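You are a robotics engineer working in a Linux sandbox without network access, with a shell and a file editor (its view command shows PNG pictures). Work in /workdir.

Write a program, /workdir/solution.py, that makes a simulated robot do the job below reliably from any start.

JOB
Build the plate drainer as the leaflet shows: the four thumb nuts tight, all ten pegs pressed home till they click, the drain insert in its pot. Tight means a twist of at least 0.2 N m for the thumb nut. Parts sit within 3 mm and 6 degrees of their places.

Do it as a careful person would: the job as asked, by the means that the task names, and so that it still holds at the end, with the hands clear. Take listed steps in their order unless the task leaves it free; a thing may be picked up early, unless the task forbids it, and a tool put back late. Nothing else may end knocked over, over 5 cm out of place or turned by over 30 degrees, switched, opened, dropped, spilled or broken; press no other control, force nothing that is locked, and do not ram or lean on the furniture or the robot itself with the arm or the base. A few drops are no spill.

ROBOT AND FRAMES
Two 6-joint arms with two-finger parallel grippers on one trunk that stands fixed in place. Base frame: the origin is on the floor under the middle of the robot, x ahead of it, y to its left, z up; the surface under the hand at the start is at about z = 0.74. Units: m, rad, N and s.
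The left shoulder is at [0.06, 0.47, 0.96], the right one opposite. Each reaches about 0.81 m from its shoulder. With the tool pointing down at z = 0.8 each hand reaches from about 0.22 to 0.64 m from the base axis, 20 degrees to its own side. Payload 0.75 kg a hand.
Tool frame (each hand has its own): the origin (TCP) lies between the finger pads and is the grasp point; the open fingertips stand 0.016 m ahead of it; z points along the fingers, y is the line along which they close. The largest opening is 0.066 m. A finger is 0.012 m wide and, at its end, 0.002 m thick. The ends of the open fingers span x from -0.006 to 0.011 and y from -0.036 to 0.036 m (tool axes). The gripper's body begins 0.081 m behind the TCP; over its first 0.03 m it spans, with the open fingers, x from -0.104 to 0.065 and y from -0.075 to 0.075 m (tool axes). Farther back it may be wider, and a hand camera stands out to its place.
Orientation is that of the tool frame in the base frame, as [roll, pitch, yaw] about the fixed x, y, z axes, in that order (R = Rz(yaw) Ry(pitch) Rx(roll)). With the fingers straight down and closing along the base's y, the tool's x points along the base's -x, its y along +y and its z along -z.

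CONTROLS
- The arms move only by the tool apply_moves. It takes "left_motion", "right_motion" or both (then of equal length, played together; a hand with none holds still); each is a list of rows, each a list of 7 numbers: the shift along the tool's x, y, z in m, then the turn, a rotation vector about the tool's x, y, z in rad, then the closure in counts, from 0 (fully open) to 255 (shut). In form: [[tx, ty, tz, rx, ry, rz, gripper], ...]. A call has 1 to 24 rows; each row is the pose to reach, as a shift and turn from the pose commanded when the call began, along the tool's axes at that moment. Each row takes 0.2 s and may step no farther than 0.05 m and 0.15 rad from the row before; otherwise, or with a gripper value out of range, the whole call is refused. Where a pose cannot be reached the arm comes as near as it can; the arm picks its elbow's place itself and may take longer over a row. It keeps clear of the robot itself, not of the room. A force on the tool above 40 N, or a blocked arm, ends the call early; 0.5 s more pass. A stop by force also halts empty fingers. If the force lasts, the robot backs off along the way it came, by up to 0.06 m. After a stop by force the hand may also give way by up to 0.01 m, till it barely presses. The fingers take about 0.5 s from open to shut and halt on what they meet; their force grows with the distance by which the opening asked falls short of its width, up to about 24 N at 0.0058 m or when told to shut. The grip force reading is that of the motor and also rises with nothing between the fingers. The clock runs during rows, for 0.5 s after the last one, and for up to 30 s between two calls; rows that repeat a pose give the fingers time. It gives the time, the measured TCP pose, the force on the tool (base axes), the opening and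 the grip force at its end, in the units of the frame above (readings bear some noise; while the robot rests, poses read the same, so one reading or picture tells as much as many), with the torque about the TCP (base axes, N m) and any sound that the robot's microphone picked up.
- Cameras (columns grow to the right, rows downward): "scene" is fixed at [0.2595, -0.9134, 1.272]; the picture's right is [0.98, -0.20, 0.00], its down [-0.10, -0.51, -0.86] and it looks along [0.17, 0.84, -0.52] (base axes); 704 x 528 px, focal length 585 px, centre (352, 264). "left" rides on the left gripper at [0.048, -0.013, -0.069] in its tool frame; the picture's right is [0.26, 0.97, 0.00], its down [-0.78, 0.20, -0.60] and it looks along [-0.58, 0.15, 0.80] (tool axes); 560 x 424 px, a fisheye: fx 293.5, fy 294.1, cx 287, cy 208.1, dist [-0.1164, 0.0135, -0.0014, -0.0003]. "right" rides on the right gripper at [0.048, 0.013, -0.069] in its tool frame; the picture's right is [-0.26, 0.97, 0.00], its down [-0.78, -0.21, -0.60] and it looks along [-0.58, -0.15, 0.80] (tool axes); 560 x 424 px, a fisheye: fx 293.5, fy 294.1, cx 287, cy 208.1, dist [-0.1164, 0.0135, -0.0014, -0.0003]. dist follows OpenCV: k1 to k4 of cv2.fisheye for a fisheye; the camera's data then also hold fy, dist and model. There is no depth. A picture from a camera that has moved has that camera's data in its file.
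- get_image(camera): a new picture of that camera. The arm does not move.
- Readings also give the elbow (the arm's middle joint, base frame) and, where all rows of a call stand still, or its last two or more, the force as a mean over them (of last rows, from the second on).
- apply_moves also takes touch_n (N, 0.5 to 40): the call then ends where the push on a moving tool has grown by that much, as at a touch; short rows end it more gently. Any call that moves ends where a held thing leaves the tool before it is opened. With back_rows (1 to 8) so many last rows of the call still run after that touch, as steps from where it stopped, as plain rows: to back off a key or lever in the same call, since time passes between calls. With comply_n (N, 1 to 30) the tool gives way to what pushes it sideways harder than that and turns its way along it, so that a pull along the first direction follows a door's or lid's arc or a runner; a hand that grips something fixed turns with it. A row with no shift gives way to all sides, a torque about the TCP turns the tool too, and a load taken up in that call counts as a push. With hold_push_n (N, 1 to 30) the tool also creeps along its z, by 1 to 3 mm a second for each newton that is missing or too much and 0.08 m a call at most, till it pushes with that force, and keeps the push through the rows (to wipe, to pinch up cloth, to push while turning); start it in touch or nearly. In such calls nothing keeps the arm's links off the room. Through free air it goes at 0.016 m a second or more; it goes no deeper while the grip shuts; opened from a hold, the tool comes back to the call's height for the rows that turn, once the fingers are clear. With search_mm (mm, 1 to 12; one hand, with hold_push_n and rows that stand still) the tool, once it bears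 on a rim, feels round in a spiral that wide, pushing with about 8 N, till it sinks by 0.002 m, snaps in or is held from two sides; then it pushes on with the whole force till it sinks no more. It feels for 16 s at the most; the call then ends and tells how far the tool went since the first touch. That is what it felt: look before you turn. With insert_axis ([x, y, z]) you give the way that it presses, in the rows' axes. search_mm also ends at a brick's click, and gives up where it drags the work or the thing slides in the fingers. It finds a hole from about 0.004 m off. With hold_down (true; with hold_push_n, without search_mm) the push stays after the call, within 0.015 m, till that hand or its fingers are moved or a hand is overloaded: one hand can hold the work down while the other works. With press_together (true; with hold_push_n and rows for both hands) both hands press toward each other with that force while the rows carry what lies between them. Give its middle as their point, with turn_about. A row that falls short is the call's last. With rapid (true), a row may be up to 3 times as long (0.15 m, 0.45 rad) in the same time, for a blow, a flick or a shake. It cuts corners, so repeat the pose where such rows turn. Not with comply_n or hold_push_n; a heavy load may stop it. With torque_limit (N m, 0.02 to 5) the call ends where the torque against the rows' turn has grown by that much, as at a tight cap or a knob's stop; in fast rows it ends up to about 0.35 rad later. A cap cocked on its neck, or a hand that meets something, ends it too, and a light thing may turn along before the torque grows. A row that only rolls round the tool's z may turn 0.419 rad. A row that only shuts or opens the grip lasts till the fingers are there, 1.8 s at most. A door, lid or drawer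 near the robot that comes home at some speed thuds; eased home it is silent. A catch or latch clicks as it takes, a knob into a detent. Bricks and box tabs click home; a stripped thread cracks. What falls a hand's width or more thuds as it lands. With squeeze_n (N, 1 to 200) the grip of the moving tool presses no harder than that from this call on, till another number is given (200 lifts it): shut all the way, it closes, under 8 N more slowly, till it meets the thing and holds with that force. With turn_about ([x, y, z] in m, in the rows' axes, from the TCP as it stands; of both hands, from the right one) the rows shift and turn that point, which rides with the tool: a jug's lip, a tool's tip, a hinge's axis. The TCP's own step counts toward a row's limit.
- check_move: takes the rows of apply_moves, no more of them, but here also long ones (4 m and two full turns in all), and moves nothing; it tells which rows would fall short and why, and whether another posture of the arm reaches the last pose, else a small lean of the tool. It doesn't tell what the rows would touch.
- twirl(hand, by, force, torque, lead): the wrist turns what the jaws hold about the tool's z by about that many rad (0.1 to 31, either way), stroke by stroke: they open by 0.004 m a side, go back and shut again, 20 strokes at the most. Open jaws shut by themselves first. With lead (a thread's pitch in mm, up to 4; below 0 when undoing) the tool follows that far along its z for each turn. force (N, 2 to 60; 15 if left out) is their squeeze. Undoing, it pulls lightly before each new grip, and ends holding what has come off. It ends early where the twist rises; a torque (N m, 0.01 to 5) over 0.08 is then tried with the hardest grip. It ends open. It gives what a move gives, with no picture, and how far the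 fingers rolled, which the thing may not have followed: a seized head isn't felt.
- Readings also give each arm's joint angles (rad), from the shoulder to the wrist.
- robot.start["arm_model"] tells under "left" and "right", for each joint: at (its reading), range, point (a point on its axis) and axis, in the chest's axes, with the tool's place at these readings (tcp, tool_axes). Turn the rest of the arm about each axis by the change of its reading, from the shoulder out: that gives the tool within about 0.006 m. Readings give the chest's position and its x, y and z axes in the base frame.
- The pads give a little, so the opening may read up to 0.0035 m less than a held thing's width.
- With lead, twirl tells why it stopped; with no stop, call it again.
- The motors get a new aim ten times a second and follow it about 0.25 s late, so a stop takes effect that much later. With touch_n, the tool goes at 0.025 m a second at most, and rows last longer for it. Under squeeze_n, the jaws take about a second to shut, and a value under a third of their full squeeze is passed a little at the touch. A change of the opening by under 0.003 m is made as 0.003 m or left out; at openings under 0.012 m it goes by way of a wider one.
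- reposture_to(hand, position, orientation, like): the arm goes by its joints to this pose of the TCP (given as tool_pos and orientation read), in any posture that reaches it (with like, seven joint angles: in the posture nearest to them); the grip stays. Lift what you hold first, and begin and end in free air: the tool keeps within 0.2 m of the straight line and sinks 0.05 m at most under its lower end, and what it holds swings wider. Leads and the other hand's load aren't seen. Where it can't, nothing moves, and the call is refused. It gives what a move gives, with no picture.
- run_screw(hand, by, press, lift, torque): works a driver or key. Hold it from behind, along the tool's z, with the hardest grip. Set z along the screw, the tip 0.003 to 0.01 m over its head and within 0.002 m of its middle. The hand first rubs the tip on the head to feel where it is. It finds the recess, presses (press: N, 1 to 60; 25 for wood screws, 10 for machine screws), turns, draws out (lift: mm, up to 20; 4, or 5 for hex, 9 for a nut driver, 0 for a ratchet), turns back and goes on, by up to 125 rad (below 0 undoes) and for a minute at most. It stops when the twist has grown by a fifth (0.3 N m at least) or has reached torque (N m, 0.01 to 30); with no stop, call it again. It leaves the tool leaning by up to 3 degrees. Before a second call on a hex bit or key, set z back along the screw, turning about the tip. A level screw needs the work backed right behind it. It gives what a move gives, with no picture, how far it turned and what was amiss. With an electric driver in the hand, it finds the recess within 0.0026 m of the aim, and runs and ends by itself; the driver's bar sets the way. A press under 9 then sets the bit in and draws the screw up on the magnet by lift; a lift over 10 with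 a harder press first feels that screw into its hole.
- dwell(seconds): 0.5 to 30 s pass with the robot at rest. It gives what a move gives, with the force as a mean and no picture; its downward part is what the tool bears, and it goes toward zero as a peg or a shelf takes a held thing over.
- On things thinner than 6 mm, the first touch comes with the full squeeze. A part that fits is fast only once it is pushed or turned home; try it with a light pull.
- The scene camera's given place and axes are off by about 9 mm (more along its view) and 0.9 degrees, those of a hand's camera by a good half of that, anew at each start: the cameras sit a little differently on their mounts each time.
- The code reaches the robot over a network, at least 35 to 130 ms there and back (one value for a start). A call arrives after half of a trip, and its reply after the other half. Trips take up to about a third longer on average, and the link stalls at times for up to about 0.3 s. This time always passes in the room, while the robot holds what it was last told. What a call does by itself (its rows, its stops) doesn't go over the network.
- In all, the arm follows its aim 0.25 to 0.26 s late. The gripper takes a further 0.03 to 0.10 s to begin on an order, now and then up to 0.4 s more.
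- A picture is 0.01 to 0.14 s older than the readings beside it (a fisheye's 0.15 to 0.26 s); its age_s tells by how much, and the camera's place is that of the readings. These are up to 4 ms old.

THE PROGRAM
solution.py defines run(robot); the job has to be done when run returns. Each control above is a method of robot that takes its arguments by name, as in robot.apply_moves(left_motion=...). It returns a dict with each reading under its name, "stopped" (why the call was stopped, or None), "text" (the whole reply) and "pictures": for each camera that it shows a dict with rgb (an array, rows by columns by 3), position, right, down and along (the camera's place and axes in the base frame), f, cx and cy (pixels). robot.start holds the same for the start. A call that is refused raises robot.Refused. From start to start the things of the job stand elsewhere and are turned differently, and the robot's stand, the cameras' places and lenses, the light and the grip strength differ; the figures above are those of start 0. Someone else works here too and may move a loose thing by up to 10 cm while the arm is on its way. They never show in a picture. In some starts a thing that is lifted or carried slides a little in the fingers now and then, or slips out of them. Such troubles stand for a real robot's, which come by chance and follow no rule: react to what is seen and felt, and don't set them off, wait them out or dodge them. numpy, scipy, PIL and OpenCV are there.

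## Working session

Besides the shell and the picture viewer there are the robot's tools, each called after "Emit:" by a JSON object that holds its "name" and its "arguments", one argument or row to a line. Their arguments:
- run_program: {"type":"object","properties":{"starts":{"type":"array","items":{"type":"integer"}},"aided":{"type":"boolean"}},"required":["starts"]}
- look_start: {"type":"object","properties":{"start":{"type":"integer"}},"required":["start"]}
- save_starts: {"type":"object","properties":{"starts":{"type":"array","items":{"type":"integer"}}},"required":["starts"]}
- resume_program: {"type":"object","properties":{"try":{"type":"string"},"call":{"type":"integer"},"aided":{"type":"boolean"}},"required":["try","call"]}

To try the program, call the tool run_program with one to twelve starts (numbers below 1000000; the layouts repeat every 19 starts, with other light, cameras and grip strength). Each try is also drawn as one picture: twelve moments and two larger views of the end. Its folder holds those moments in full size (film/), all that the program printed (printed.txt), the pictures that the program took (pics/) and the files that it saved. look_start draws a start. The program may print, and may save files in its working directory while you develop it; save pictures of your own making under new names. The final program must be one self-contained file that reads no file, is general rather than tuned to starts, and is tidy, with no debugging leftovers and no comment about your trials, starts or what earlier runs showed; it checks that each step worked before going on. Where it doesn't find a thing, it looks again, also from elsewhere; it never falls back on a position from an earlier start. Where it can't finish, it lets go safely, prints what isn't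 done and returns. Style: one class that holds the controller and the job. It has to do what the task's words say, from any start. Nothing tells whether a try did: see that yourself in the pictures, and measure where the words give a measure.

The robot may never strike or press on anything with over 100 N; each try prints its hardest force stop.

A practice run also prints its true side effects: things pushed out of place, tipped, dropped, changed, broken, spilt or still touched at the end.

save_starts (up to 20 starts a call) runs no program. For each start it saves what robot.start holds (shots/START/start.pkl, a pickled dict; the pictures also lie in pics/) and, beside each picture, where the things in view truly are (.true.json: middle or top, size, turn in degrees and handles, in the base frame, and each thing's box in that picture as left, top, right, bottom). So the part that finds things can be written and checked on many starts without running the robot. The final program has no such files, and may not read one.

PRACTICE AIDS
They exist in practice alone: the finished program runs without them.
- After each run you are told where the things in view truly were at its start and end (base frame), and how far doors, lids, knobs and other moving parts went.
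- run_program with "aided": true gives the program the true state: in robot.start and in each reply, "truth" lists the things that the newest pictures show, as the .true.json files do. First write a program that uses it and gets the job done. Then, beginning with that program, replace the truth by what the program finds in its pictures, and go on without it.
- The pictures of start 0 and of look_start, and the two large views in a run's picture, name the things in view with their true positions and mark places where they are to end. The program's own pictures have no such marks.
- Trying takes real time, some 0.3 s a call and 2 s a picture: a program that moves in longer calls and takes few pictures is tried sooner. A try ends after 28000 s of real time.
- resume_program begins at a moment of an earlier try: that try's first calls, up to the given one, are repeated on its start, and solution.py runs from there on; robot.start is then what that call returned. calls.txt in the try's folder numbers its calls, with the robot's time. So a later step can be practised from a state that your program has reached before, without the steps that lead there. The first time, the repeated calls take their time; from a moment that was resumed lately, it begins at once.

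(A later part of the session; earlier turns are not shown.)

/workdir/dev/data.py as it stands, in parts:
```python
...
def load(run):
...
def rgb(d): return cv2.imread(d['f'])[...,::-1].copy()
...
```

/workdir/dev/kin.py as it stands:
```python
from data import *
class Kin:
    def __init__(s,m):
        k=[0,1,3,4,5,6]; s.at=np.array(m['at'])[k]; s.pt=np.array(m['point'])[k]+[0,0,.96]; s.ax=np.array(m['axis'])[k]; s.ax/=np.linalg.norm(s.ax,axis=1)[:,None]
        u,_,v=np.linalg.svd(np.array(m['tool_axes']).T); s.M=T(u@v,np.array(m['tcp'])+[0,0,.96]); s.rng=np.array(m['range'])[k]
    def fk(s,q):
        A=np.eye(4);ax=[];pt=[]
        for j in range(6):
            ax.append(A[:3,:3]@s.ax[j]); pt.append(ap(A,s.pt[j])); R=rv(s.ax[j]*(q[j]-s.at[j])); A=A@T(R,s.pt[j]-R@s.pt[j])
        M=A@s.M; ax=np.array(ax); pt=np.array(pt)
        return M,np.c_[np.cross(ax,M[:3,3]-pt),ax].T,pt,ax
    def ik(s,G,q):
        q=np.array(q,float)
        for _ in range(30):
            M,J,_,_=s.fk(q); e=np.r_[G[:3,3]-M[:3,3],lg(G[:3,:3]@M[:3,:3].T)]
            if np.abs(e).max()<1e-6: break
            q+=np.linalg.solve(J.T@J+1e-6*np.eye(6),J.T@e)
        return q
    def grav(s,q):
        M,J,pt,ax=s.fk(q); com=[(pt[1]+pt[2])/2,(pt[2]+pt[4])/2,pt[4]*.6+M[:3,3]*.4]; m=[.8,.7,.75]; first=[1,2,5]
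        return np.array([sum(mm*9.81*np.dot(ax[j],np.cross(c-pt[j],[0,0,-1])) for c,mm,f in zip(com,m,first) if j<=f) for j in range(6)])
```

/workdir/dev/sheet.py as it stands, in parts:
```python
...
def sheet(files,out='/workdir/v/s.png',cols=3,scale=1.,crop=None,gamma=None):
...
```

```bash
cd /workdir/dev; python3 -c "import matplotlib; print(matplotlib.__version__)"; cat > plot.py <<'E'
import numpy as np, cv2
def plot(series,w=420,h=260,title=''):
    im=np.full((h,w,3),255,np.uint8); X=np.concatenate([s[0] for s in series]);Y=np.concatenate([s[1] for s in series])
    x0,x1,y0,y1=X.min(),X.max()+1e-9,Y.min(),Y.max()+1e-9
    f=lambda x,y:(int(35+(x-x0)/(x1-x0)*(w-45)),int(h-20-(y-y0)/(y1-y0)*(h-35)))
    if y0<0<y1: cv2.line(im,f(x0,0),f(x1,0),(200,200,200))
    for k,s in enumerate(series):
        c=[(200,0,0),(0,0,220),(0,150,0),(200,120,0),(150,0,150),(0,150,150)][k%6]; p=[f(*a) for a in zip(s[0],s[1])]
        if len(s)<3: cv2.polylines(im,[np.array(p)],False,c,1,cv2.LINE_AA)
        for a in p: cv2.circle(im,a,1,c,-1)
    for t,p in (('%.3g'%y1,(0,20)),('%.3g'%y0,(0,h-20)),('%.3g'%x0,(30,h-4)),('%.3g'%x1,(w-40,h-4)),(title,(60,12))): cv2.putText(im,t,p,0,.4,(0,0,0))
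    return im
E
python3 - <<'E'
from kin import *
from plot import plot
from sheet import sheet
o=[];S={}
for run in ['005_start6','005_start9','005_start15']:
  L=pickle.load(open(f'/workdir/runs/{run}/log.pkl','rb'))
  for h in SH:
    K=Kin(L[0][1]['arm_model'][h]); C=[];M=[]
    for name,e in L[3:82]:
        r=e['r']; q=np.delete(r[h+'_joint angles'],2)
        M.append(K.ik(T(Rot.from_euler('xyz',r[h+'_orientation']).as_matrix(),r[h+'_tool_pos']),q)); C.append(K.ik(e['cmd'][h],q))
    C=np.array(C)*1e3;M=np.array(M)*1e3; S[run,h]=(C,M)
for h in SH:
    for j in range(6): o.append(plot([(S[k][0][:36,j]-S[k][0][0,j],S[k][1][:36,j]-S[k][0][:36,j]) for k in S if k[1]==h],title=f'{h} j{j} lag vs cmd'))
sheet(o,cols=3)
pickle.dump(S,open('fr.pkl','wb'))
C,M=S['005_start6','left']; np.set_printoptions(precision=1)
for i in range(36,79,1): print(C[i]-C[i-1],M[i]-M[i-1],M[i]-C[i]) if i<52 or i>74 else 0
E
```

```text
[ 1.   2.5 -1.  -3.9  2.7  1.3] [ 0.3  0.7 -1.8  0.   1.   0.3] [-4.   7.3  8.8  1.8  0.3 -9.3]
[  4.    2.5  -4.    0.7   2.3 -18.4] [ 4.8  3.7 -3.1 -0.2  0.6 -5.2] [-3.1  8.5  9.6  0.9 -1.4  4. ]
[-1.6 -4.8  0.   0.4 -2.9 -7.8] [ 0.2 -1.1  2.1 -0.2 -2.9 -3.8] [-1.3 12.2 11.8  0.3 -1.4  8. ]
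[ 0.  -0.8  0.   3.  -8.1 -5.7] [ 0.   0.7 -1.   0.6 -9.6 -7.3] [-1.3 13.7 10.8 -2.1 -2.8  6.3]
[ -1.7  -4.2   0.    2.2  11.1 -11.1] [ -0.2   1.3  -2.8   5.6  12.  -14.2] [ 0.3 19.2  8.   1.3 -1.8  3.2]
[  3.4   9.9  -0.  -12.9 -41.2   4.2] [  0.1  -0.5   0.7  -8.9 -40.2  -0.3] [-2.9  8.8  8.7  5.3 -0.8 -1.3]
[  0.  -30.7  17.1  -1.8 -23.6  -2.5] [  0.4  -0.5   1.2  -9.  -14.7   1.2] [-2.5 39.  -7.2 -2.   8.1  2.4]
[-0.  -5.1 -5.9  8.9  3.2 -8.2] [ 0.3 -1.7 -3.3  6.1  3.1 -4.5] [-2.2 42.4 -4.6 -4.8  8.   6.1]
[ 0.  -1.5 -2.6 -3.2  2.7 -0.1] [  0.8   1.7 -11.3  -0.    9.7   0.1] [ -1.4  45.6 -13.3  -1.6  14.9   6.2]
[ -3.1   0.5  -2.7  -9.8 -11.1   2. ] [ -0.5   0.7   2.2  -6.7 -20.8  -5.1] [ 1.2 45.8 -8.4  1.5  5.2 -0.9]
[ -4.7   2.4  -5.8 -16.5   2.5  12.2] [ -2.7  -0.7   7.5 -16.4  -4.    9.7] [ 3.2 42.8  4.9  1.6 -1.4 -3.4]
[-20.3  18.8   0.   22.4  -8.6 -37. ] [-20.5  -1.1   2.1  15.2  -4.4 -29.9] [ 2.9 22.8  7.  -5.7  2.8  3.7]
[-0.3 -1.3  0.   0.6 -4.  -3.6] [ 0.1 -1.9  1.1  0.1 -1.2  0.1] [ 3.4 22.2  8.  -6.2  5.6  7.4]
[ 2.  -1.9  0.   1.3  1.4  2.6] [-1.4  2.5 -5.4  7.1  3.2 -2.4] [-0.  26.6  2.6 -0.4  7.4  2.4]
[ 6.4 -2.4  6.5 13.6 -1.4 -3. ] [ 4.4 -1.4  2.3  7.2 -5.7 -0.9] [-2.  27.6 -1.5 -6.7  3.1  4.6]
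[-14.3   3.3   6.5  -0.    0.    6.7] [-10.6  -2.1  16.2   6.8  -5.9   1. ] [ 1.6 22.1  8.2  0.1 -2.8 -1.1]
[ 2.  -1.4  2.6  0.2  1.3 -0.7] [ 0.7  0.8 -1.9  0.   1.1 -1.3] [-3.8 44.4 -0.6 -3.7  0.7  1.1]
[0. 0. 0. 0. 0. 0.] [ 0.5  0.   0.3  1.  -0.3  0.4] [-3.3 44.5 -0.3 -2.7  0.4  1.5]
[ 0. -0.  0.  0. -0. -0.] [ 0.3 -0.8  0.9 -0.  -0.1  0.3] [-3.  43.6  0.6 -2.7  0.3  1.8]
[-0.  0. -0. -0.  0.  0.] [-0.1 -2.7  4.5  1.1 -3.8 -2.3] [-3.1 41.   5.1 -1.6 -3.5 -0.5]Traceback (most recent call last):
  File "<string>", line 1, in <module>
    import matplotlib; print(matplotlib.__version__)
    ^^^^^^^^^^^^^^^^^
ModuleNotFoundError: No module named 'matplotlib'
```

View /workdir/v/s.png

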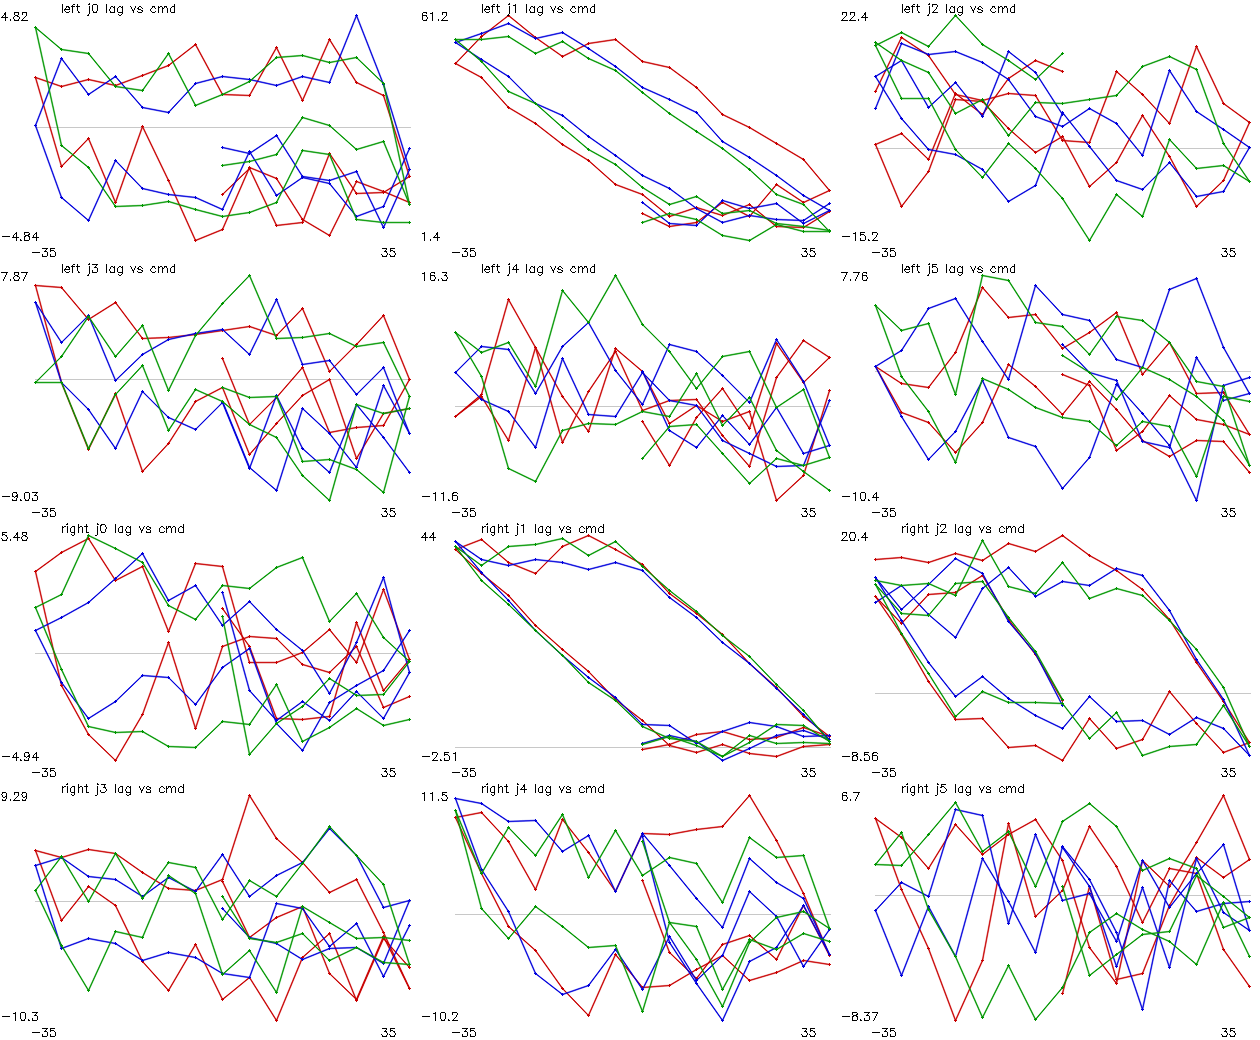

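```bash
cd /workdir/dev; python3 - <<'E'
from kin import *
np.set_printoptions(precision=1)
L=pickle.load(open(f'/workdir/runs/005_start6/log.pkl','rb'))
h='right';K=Kin(L[0][1]['arm_model'][h]);q0=None
for name,e in L[3:27]+L[77:82]:
    r=e['r']; q=np.delete(r[h+'_joint angles'],2)
    P=T(Rot.from_euler('xyz',r[h+'_orientation']).as_matrix(),r[h+'_tool_pos'])
    m=K.ik(P,q); c=K.ik(e['cmd'][h],q)
    if q0 is None:q0=c
    print(name[:5],(c-q0)*1e3,(q-c)*1e3,(m-q)*1e3,(P[:3,3]-e['cmd'][h][:3,3])*1e3,r[h+'_wrist_force'])
E
python3 sheet.py 005_start6 -c 8 -s .45; ls ../runs/005_start6/pics/*.png | xargs -n1 basename | tr '\n' ' '
```

```text
repos [0. 0. 0. 0. 0. 0.] [ 2.3  0.6 -0.8  2.1  4.7 -6.2] [-0.2 -1.  -0.  -0.3 -1.4 -0.5] [-0.8  0.9  0.4] [2.2, 1.0, 3.3]
apply [ 5.  5. -5.  5.  5.  5.] [ 0.3  0.6  6.2 -2.9 -3.3  0.8] [ 0.   0.1 -1.2 -0.2 -0.3 -0.2] [-0.7 -0.8 -1.6] [0.5, 0.4, 2.6]
apply [ 10.  10. -10.  10.  10.  10.] [-2.7  0.6 11.2 -2.9 -7.3 -4.2] [-0.3  2.1 -1.7  1.5  1.1 -1.5] [-1.3 -2.2 -3.6] [-3.3, -2.2, -0.2]
apply [ 15.  15. -15.  15.  15.  15.] [-2.7  2.6 14.2 -0.9 -3.3 -4.2] [-0.3  0.9  1.1  0.5  0.4 -1.1] [-3.7 -3.2 -5.4] [-8.6, -4.5, 0.0]
apply [ 20.  20. -20.  20.  20.  20.] [-3.7  1.6 14.2 -5.9 -3.3 -2.2] [ 0.8  0.1 -1.2 -0.3  1.3  1.5] [-2.7 -3.8 -4.2] [-7.6, -4.2, -1.8]
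apply [ 25.  25. -25.  25.  25.  25.] [ 1.3  1.6 12.2 -7.9 -3.3  1.8] [ 0.1  0.5  0.6 -0.7 -1.   0.7] [-2.8 -2.5 -4.3] [-8.4, -3.3, -1.3]
apply [ 30.  30. -30.  30.  30.  30.] [-1.7  5.6  8.2 -3.9  0.7  1.8] [ 0.  -1.3  0.8  0.9  0.2 -0.7] [-2.6 -2.7 -4.1] [-7.8, -4.3, -1.1]
apply [ 35.  35. -35.  35.  35.  35.] [ 0.3  2.6 13.2 -8.9 -4.3  2.8] [-0.6 -0.2 -0.7  1.3  0.4 -0.4] [-2.5 -3.  -4.3] [-8.8, -4.0, -0.9]
apply [ 30.  30. -30.  30.  30.  30.] [ 3.3  7.6  6.2 -1.9  2.7  5.8] [-0.3 -1.2  1.4 -0.7 -0.7  0.9] [-3.4 -0.9 -4.6] [-7.2, -2.8, -1.0]
apply [ 25.  25. -25.  25.  25.  25.] [ 0.3 12.6  1.2  3.1  7.7  3.8] [-0.7 -0.1  0.4 -1.2 -0.6 -0.3] [-2.6 -1.1 -5.5] [-2.8, -1.5, 0.4]
apply [ 20.  20. -20.  20.  20.  20.] [ 1.3 17.6 -3.8 -0.9 10.7  1.8] [-0.2 -0.2  0.4  1.8  0.8 -1.3] [-2.4 -0.4 -6.2] [2.3, 1.6, 1.6]
apply [ 15.  15. -15.  15.  15.  15.] [ 1.3 22.6 -3.8  2.1  6.7  2.8] [-1.2  0.8  0.6  1.4  1.8 -0.5] [-2.2 -0.3 -8.6] [6.4, 4.1, 0.4]
apply [ 10.  10. -10.  10.  10.  10.] [-0.7 27.6 -6.8  6.1  6.7 -4.2] [ 0.3  0.1 -0.1 -0.6  1.4 -1.8] [-1.4  0.3 -9.4] [6.3, 3.2, 1.5]
apply [ 5.  5. -5.  5.  5.  5.] [ 0.3 32.6 -6.8  9.1  6.7 -2.2] [-0.7 -0.6  0.1  0.2  1.  -1.3] [ -1.9   0.8 -11.2] [5.6, 3.6, 0.9]
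apply [-0. -0.  0.  0. -0. -0.] [ 4.3 37.6 -7.8  2.1  6.7  2.8] [-0.2  0.2 -0.8 -0.2  1.1 -0.6] [ -1.9   1.3 -13.1] [7.0, 3.4, 0.0]
apply [-5. -5.  5. -5. -5. -5.] [ 3.3 40.6 -2.8  2.1  0.7  5.8] [ 0.9  0.4 -0.4 -1.1  1.5 -0.8] [ -2.7   0.8 -15.8] [9.5, 4.6, -2.4]
apply [-10. -10.  10. -10. -10. -10.] [ 0.3 43.6 -7.8  3.1  5.7  3.8] [ 0.7  0.4  0.8 -1.9  0.3  0.2] [ -1.8  -0.2 -16. ] [9.8, 4.5, -1.2]
apply [-15. -15.  15. -15. -15. -15.] [ 3.3 41.6 -5.8  3.1  9.7  1.8] [ 0.7  0.  -0.1 -0.5 -0.6  0.9] [ -3.2   0.9 -15.3] [8.2, 4.6, -1.6]
apply [-20. -20.  20. -20. -20. -20.] [ 3.3 37.6 -1.8  4.1  3.7  4.8] [ 0.1 -1.5  2.1  0.1 -1.3 -0.1] [ -3.5   0.8 -14.7] [9.4, 4.6, -1.6]
apply [-25. -25.  25. -25. -25. -25.] [ 4.3 39.6 -4.8  4.1  8.7  1.8] [ 1.  -1.2  0.9  0.5 -1.6 -0.1] [ -3.5   1.7 -14.5] [9.2, 3.8, -1.3]
apply [-30. -30.  30. -30. -30. -30.] [ 4.3 42.6 -6.8  4.1  8.7  2.8] [ 0.4  0.4 -0.8 -0.2  1.1  1. ] [ -3.    1.5 -15.4] [8.5, 4.5, -1.4]
apply [-35. -35.  35. -35. -35. -35.] [ 4.3 42.6 -7.8  4.1  9.7  5.8] [-0.5 -1.6  1.5  0.4 -0.4 -0.7] [ -3.    1.2 -14.9] [8.6, 3.4, -0.8]
apply [-30. -30.  30. -30. -30. -30.] [-2.7 37.6 -1.8 -0.9  4.7  0.8] [ 1.3 -1.5  0.8 -0.8 -0.8 -0.4] [ -2.2  -1.9 -14.3] [6.6, 2.1, -1.5]
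apply [-25. -25.  25. -25. -25. -25.] [-4.7 30.6  3.2  1.1 -1.3 -2.2] [ 1.   0.8  0.8  0.2  0.1 -1.4] [ -2.4  -2.4 -13.8] [2.6, 1.9, -2.7]
apply [-33.1 -14.5  20.   14.2 -40.  -13.2] [-4.6 29.1  5.2  1.8  0.7  0. ] [ 0.3 -1.4  1.3  0.5 -0.2 -1.1] [ -3.3  -2.8 -13. ] [-2.5, -1.4, -3.8]
apply [-31.  -15.9  22.6  14.4 -38.7 -13.9] [-5.7 30.5  2.6  1.6 -0.7  0.7] [ 0.7 -1.1  0.5 -0.6  0.3 -1.1] [ -2.   -2.8 -12.8] [1.6, 0.8, -2.1]
dwell [-31.  -15.9  22.6  14.4 -38.7 -13.9] [-5.7 28.5  2.6  1.6 -0.7 -1.3] [ 1.   0.5 -0.1 -0.6  1.3  1.1] [ -2.   -2.7 -12.5] [2.2, 0.6, -1.6]
dwell [-31.  -15.9  22.6  14.4 -38.7 -13.9] [-5.7 28.5  2.6  1.6  1.3 -1.3] [ 1.1  0.7 -0.8 -0.6 -0.3  1.3] [ -1.9  -2.6 -12.4] [0.7, 0.3, -2.9]
dwell [-31.  -15.9  22.6  14.4 -38.7 -13.9] [-5.7 28.5  0.6  1.6  1.3 -1.3] [ 1.3  0.4  0.6 -0.6  0.7  1.5] [ -1.9  -2.5 -12.1] [0.6, 0.3, -2.3]
000_left.png 000_right.png 000_scene.png 096_left.png 097_right.png 100_left.png 101_right.png 103_left.png 104_right.png 106_left.png 107_right.png 109_left.png 110_right.png 112_left.png 113_right.png 116_left.png 117_right.png 119_left.png 120_right.png 123_left.png 125_left.png 127_left.png 130_left.png 133_scene.png 
```

View /workdir/v/s.png

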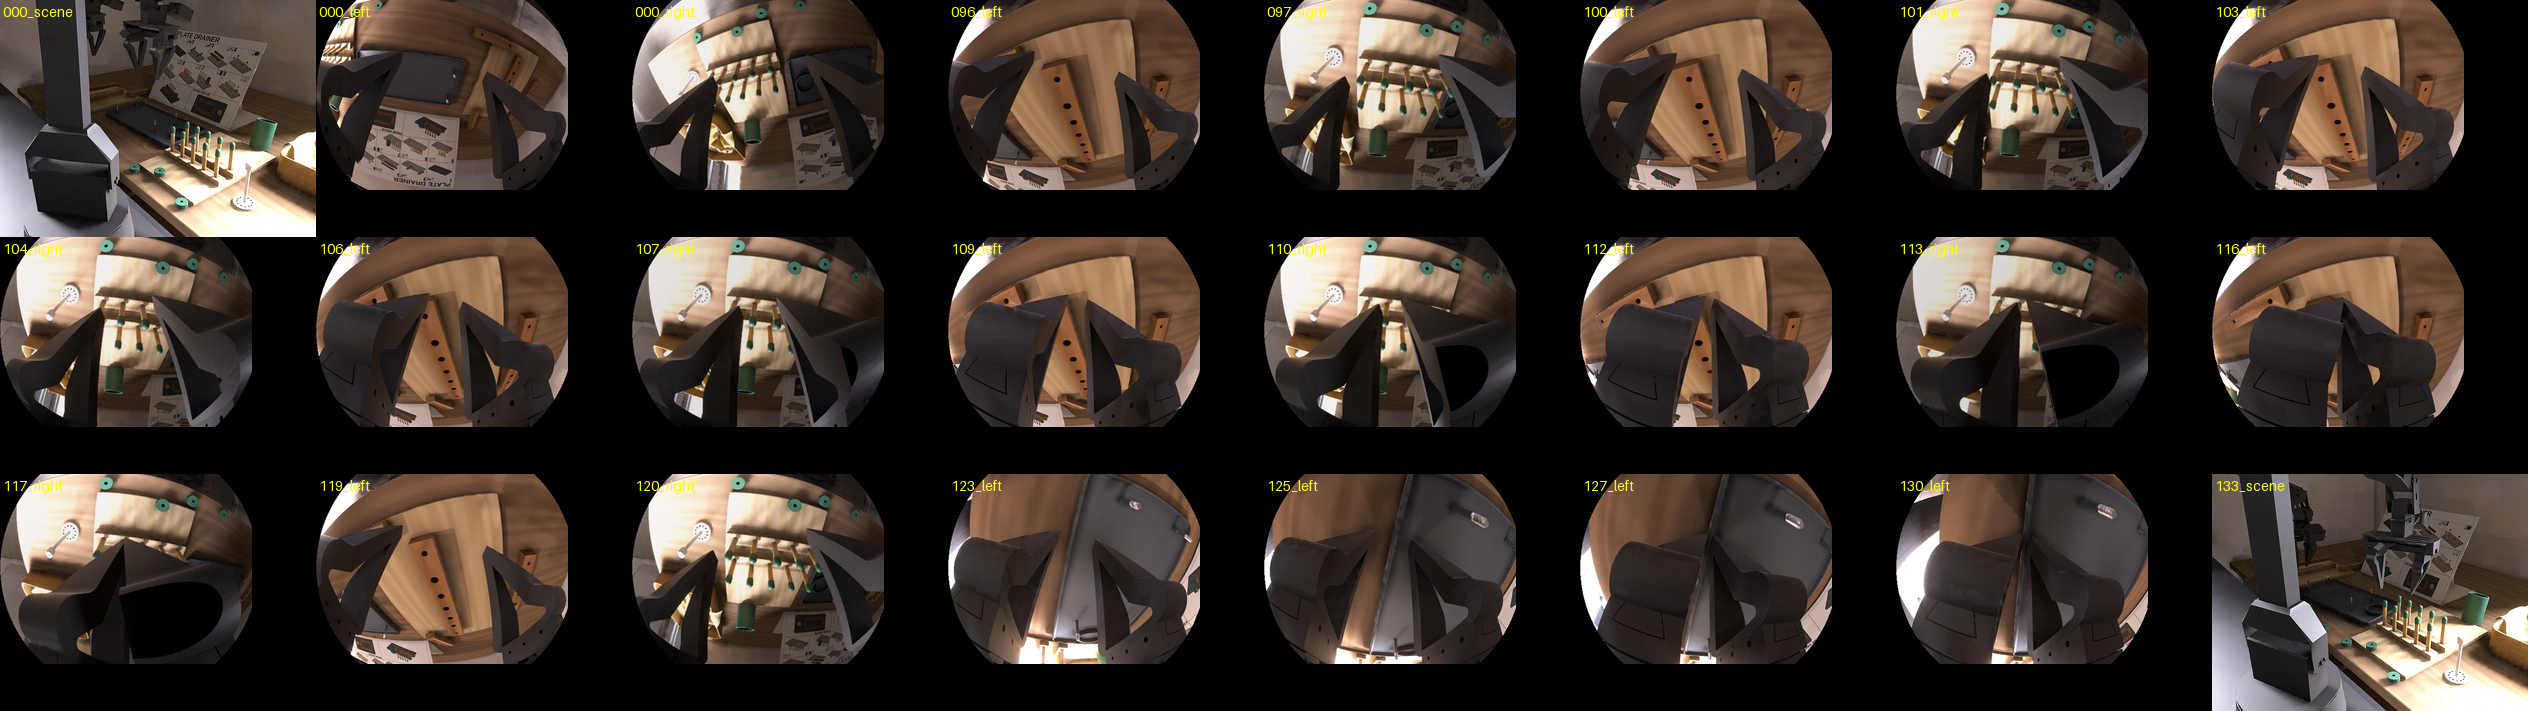

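```bash
cd /workdir
cd dev; python3 - <<'E'
from data import *
from sheet import sheet
st,D=load('005_start6'); o=[]
print([(d['id'],d['h'],d.get('w')) for d in D])
for i in (96,106,112,116):
    d=[d for d in D if d['id']==i][0]; im=rgb(d); im=(255*(im/255)**.6).astype(np.uint8)[100:424,0:560]; im=cv2.resize(im,None,fx=1.7,fy=1.7,interpolation=cv2.INTER_CUBIC)
    for x in range(0,560,20):
        for y in range(100,424,20): cv2.circle(im,(int((x+.5)*1.7),int((y-100+.5)*1.7)),1,(255,255,0) if x%100 or y%100 else (255,0,0),-1 if x%100 or y%100 else 3)
    o.append(im)
sheet(o,cols=2)
E
```

```text
[(96, 'left', 0.0661), (97, 'right', 0.0661), (100, 'left', 0.0499), (101, 'right', 0.0499), (103, 'left', 0.0351), (104, 'right', 0.0351), (106, 'left', 0.0249), (107, 'right', 0.0249), (109, 'left', 0.0139), (110, 'right', 0.0139), (112, 'left', 0.0061), (113, 'right', 0.0061), (116, 'left', 0.0), (117, 'right', 0.0), (119, 'left', 0.0661), (120, 'right', 0.0661), (123, 'left', 0.027), (125, 'left', 0.027), (127, 'left', 0.0032), (130, 'left', 0.0046), (133, 'scene', None)]
```

View /workdir/v/s.png

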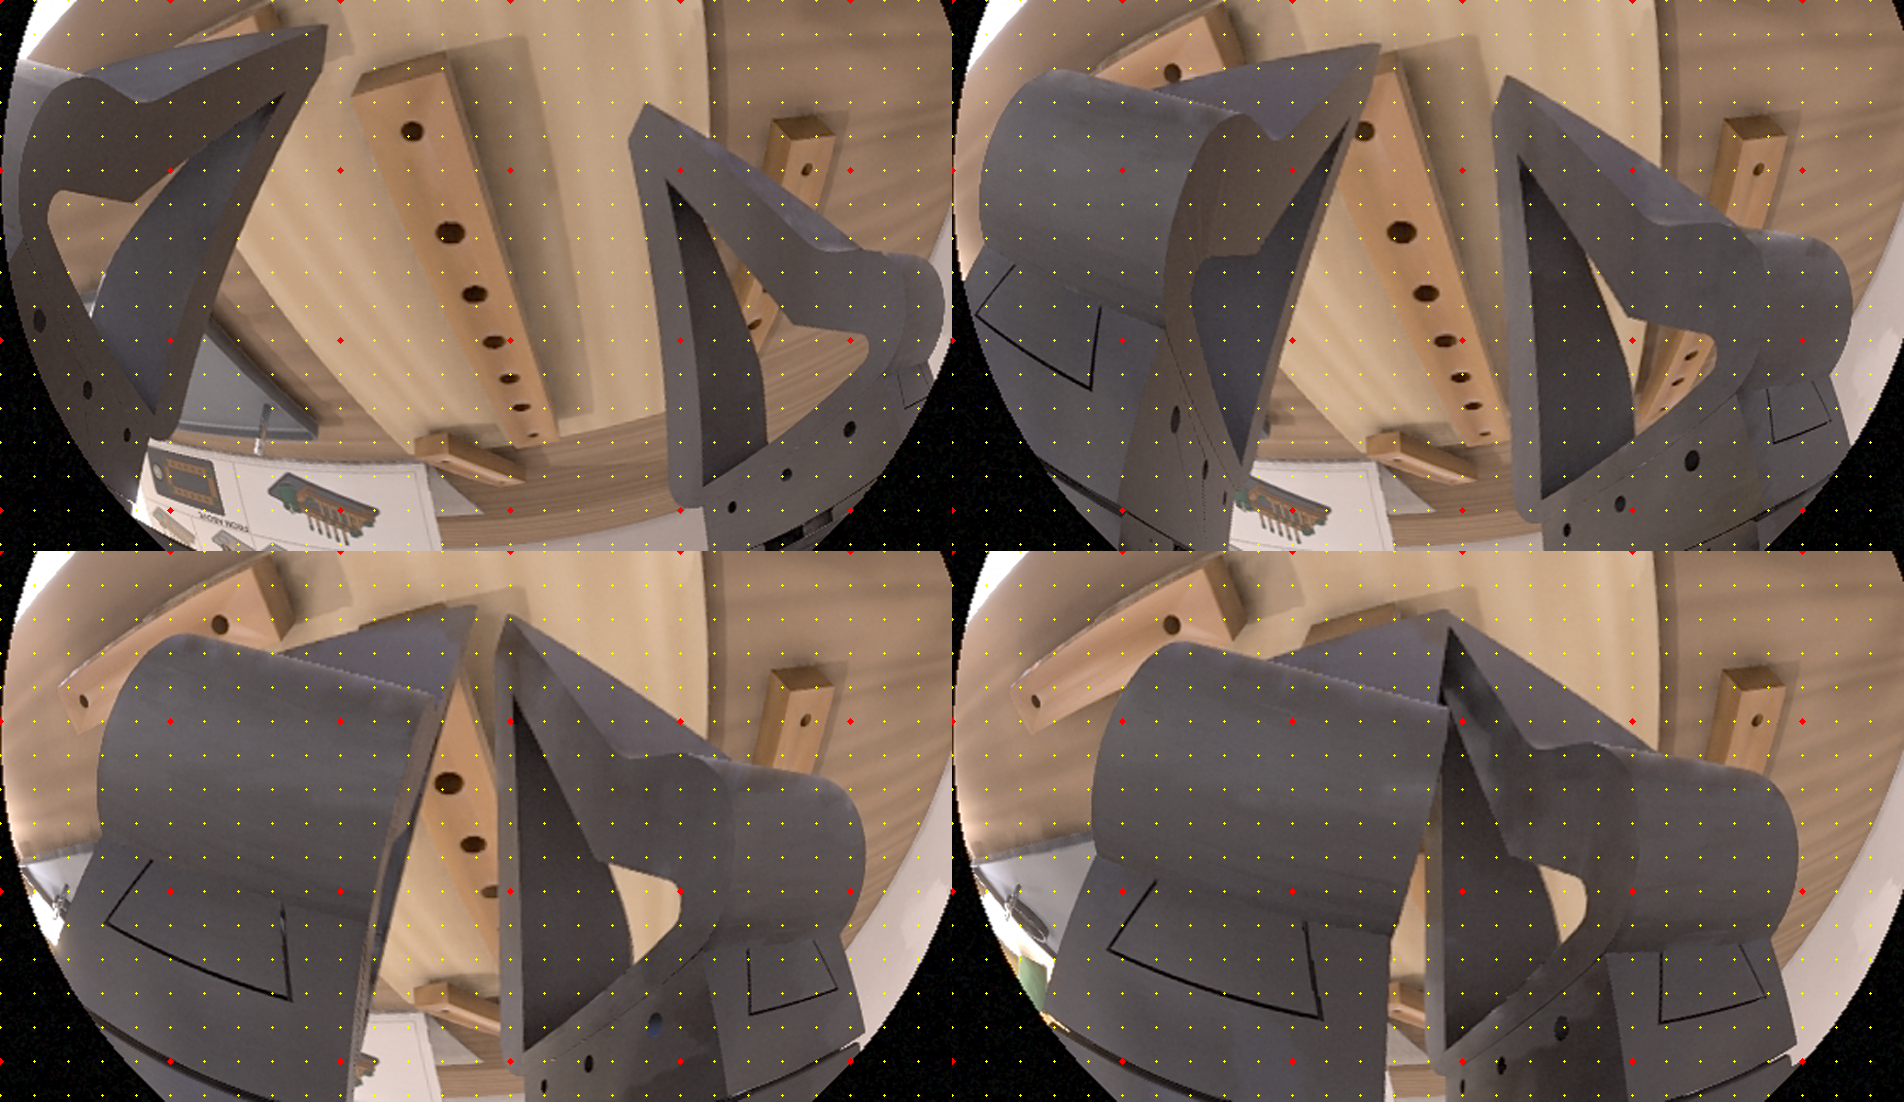

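```bash
cd /workdir; ls; ls dev runs; cat solution.py; cat dev/lib0.py
```

```text
dev
pics
runs
shots
solution.py
start0
v
dev:
__pycache__
ba0.pkl
ba0.py
data.py
fr.pkl
kin.py
lib0.py
lm.py
plot.py
sheet.py

runs:
002_start0
003_start0
003_start1
003_start2
003_start3
003_start4
003_start5
004_start0
004_start1
004_start13
004_start16
005_start15
005_start6
005_start9
import sys; sys.path.insert(0,'/workdir/dev')
from lib0 import *
from kin import Kin
def run(robot):
    b=Rob(robot); tr=list(b.truth); K={h:Kin(robot.start['arm_model'][h]) for h in SH}
    f=lambda n:[t for t in tr if t['name']==n]
    base=f('drainer base')[0]; c=np.array(base['centre']); a=np.radians(base['yaw']); u=np.array([np.cos(a),np.sin(a),0]); v=np.array([-u[1],u[0],0])
    def P(h,p,z,dyaw=0,tilt=0):
        p=np.array([p[0],p[1],z]); az=azim(h,p); t=max(need_tilt(h,p),tilt)
        return T(ori(az+dyaw,t,az),p)
    G={'left':P('left',[.52,.12],.86),'right':P('right',[.43,-.3],.9)}
    b.go({'left':P('left',[.4,.25],.95),'right':P('right',[.4,-.3],.97)})
    for h in SH:
        r=b.call('reposture_to',hand=h,position=[float(x) for x in G[h][:3,3]],orientation=[float(x) for x in Rot.from_matrix(G[h][:3,:3]).as_euler('xyz')]); b.cmd[h]=G[h].copy()
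        b.log[-1][1]['cmd'][h]=G[h].copy()
        print(r['time_s'],r[h+'_tool_pos'],G[h][:3,3])
    q0={h:K[h].ik(G[h],np.delete(b.last[h+'_joint angles'],2)) for h in SH}
    rng=np.random.default_rng(1)
    seq=[np.ones(6)*x for x in list(np.arange(1,8)*.005)+list(.035-np.arange(1,15)*.005)+list(-.035+np.arange(1,15)*.005)]
    for i in range(40): seq.append(np.clip(seq[-1]+rng.normal(size=6)*rng.choice([.003,.01,.025]),-.04,.04))
    for d in seq:
        b.go({h:K[h].fk(q0[h]+d*[1,1,-1,1,1,1])[0] for h in SH},turn=.149,step=.049)
    for i in range(3): b.call('dwell',seconds=1.0)
    b.go({'left':P('left',[.36,.33],.81+.02),'right':P('right',[.36,-.34],.94)})
    for g in (0,60,120,160,200,230,255,0):
        b.g={'left':g,'right':g}; b.go({'left':b.cmd['left'],'right':b.cmd['right']}); b.img('left'); b.img('right')
    # slide the base by its near rim
    p=c-.10*u-.083*v; yaw=np.arctan2(u[1],u[0]); p[2]=.80
    b.g['left']=150
    M=T(ori(yaw),p); b.go({'left':[T(b.cmd['left'][:3,:3],b.cmd['left'][:3,3]+[0,0,.05]),T(ori(yaw),p+[0,0,.06]),M]}); b.img('left')
    r=b.go({'left':T(ori(yaw),p-[0,0,.06])},step=.005,touch_n=6); print('touch',r['left_tool_pos'],r['left_wrist_force'],r['text'][:300]); b.img('left')
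    b.g['left']=255; r=b.go({'left':b.cmd['left']}); print('grip',r['left_grip_width'],r['left_grasp_force']); b.img('left')
    M=b.cmd['left'].copy(); M[:3,3]-=.08*v
    r=b.go({'left':M},step=.008); print('drag',r['left_tool_pos'],r['left_wrist_force']); b.img('left')
    b.g['left']=150; b.go({'left':b.cmd['left']}); M=b.cmd['left'].copy(); M[2,3]+=.12; b.go({'left':M}); b.img('scene')
    print([t for t in b.truth if t['name']=='drainer base'])
    b.save()
import numpy as np, pickle, cv2
from scipy.spatial.transform import Rotation as Rot
def rv(v): return Rot.from_rotvec(v).as_matrix()
def lg(R): return Rot.from_matrix(R).as_rotvec()
def T(R,p):
    M=np.eye(4); M[:3,:3]=R; M[:3,3]=p; return M
def inv(M): return T(M[:3,:3].T,-M[:3,:3].T@M[:3,3])
DOWN=np.diag([-1.,1,-1])
SH={'left':np.array([.06,.47,.96]),'right':np.array([.06,-.47,.96])}
def ori(yaw,tilt=0.,az=None):
    """yaw: heading in which the camera looks; tilt: fingers lean toward az (default yaw)"""
    az=yaw if az is None else az
    return rv(np.array([np.sin(az),-np.cos(az),0])*tilt)@rv([0,0,yaw])@DOWN
def azim(h,p): return np.arctan2(p[1]-SH[h][1],p[0]-SH[h][0])
def need_tilt(h,p,lim=0.585):
    az=azim(h,p)
    for t in np.radians(np.arange(0,70,1.)):
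        w=np.array(p)-0.2*ori(az,t)[:,2]
        if np.linalg.norm(w-SH[h])<lim: return t
    return t
class Rob:
    def __init__(s,robot):
        s.r=robot; s.last=robot.start; s.log=[]; s.n=0
        s.cmd={h:s.pose(h) for h in SH}; s.g={h:0 for h in SH}
        s.truth=robot.start.get('truth')
        s.log.append(('start',{k:v for k,v in robot.start.items() if k!='pictures'}))
    def pose(s,h): return T(Rot.from_euler('xyz',s.last[h+'_orientation']).as_matrix(),s.last[h+'_tool_pos'])
    def call(s,name,**kw):
        r=getattr(s.r,name)(**kw); s.n+=1
        if 'time_s' in r: s.last=r
        if r.get('truth'): s.truth=r['truth']
        s.log.append((name,dict(n=s.n,kw=kw,cmd={h:s.cmd[h].copy() for h in SH},r={k:v for k,v in r.items() if k!='pictures'})))
        return r
    def path(s,h,goals,step=0.045,turn=0.13):
        out=[];a=s.cmd[h]
        for b in goals:
            w=lg(a[:3,:3].T@b[:3,:3]); d=b[:3,3]-a[:3,3]
            n=max(1,int(np.ceil(max(np.linalg.norm(d)/step,np.linalg.norm(w)/turn))))
            out+=[T(a[:3,:3]@rv(w*k/n),a[:3,3]+d*k/n) for k in range(1,n+1)]; a=b
        return out
    def go(s,goals,step=0.045,turn=0.13,hold=0,**kw):
        P={h:s.path(h,g if isinstance(g,list) else [g],step,turn) for h,g in goals.items()}
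        n=max(map(len,P.values()))+hold
        for h in P: P[h]+=[P[h][-1]]*(n-len(P[h]))
        for i in range(0,n,24):
            a={}
            for h in P:
                rows=[]
                for M in P[h][i:i+24]:
                    D=inv(s.cmd[h])@M; rows.append([*map(float,D[:3,3]),*map(float,lg(D[:3,:3])),int(s.g[h])])
                a[h+'_motion']=rows; s.cmd[h]=M
            r=s.call('apply_moves',**a,**kw)
            if r['stopped']:
                print('stopped',r['stopped'])
                for h in P: s.cmd[h]=s.pose(h)
                break
        return r
    def img(s,c): return s.call('get_image',camera=c)['pictures'][c]
    def find(s,name): return [t for t in s.truth if t['name']==name]
    def save(s): pickle.dump(s.log,open('log.pkl','wb'))
```

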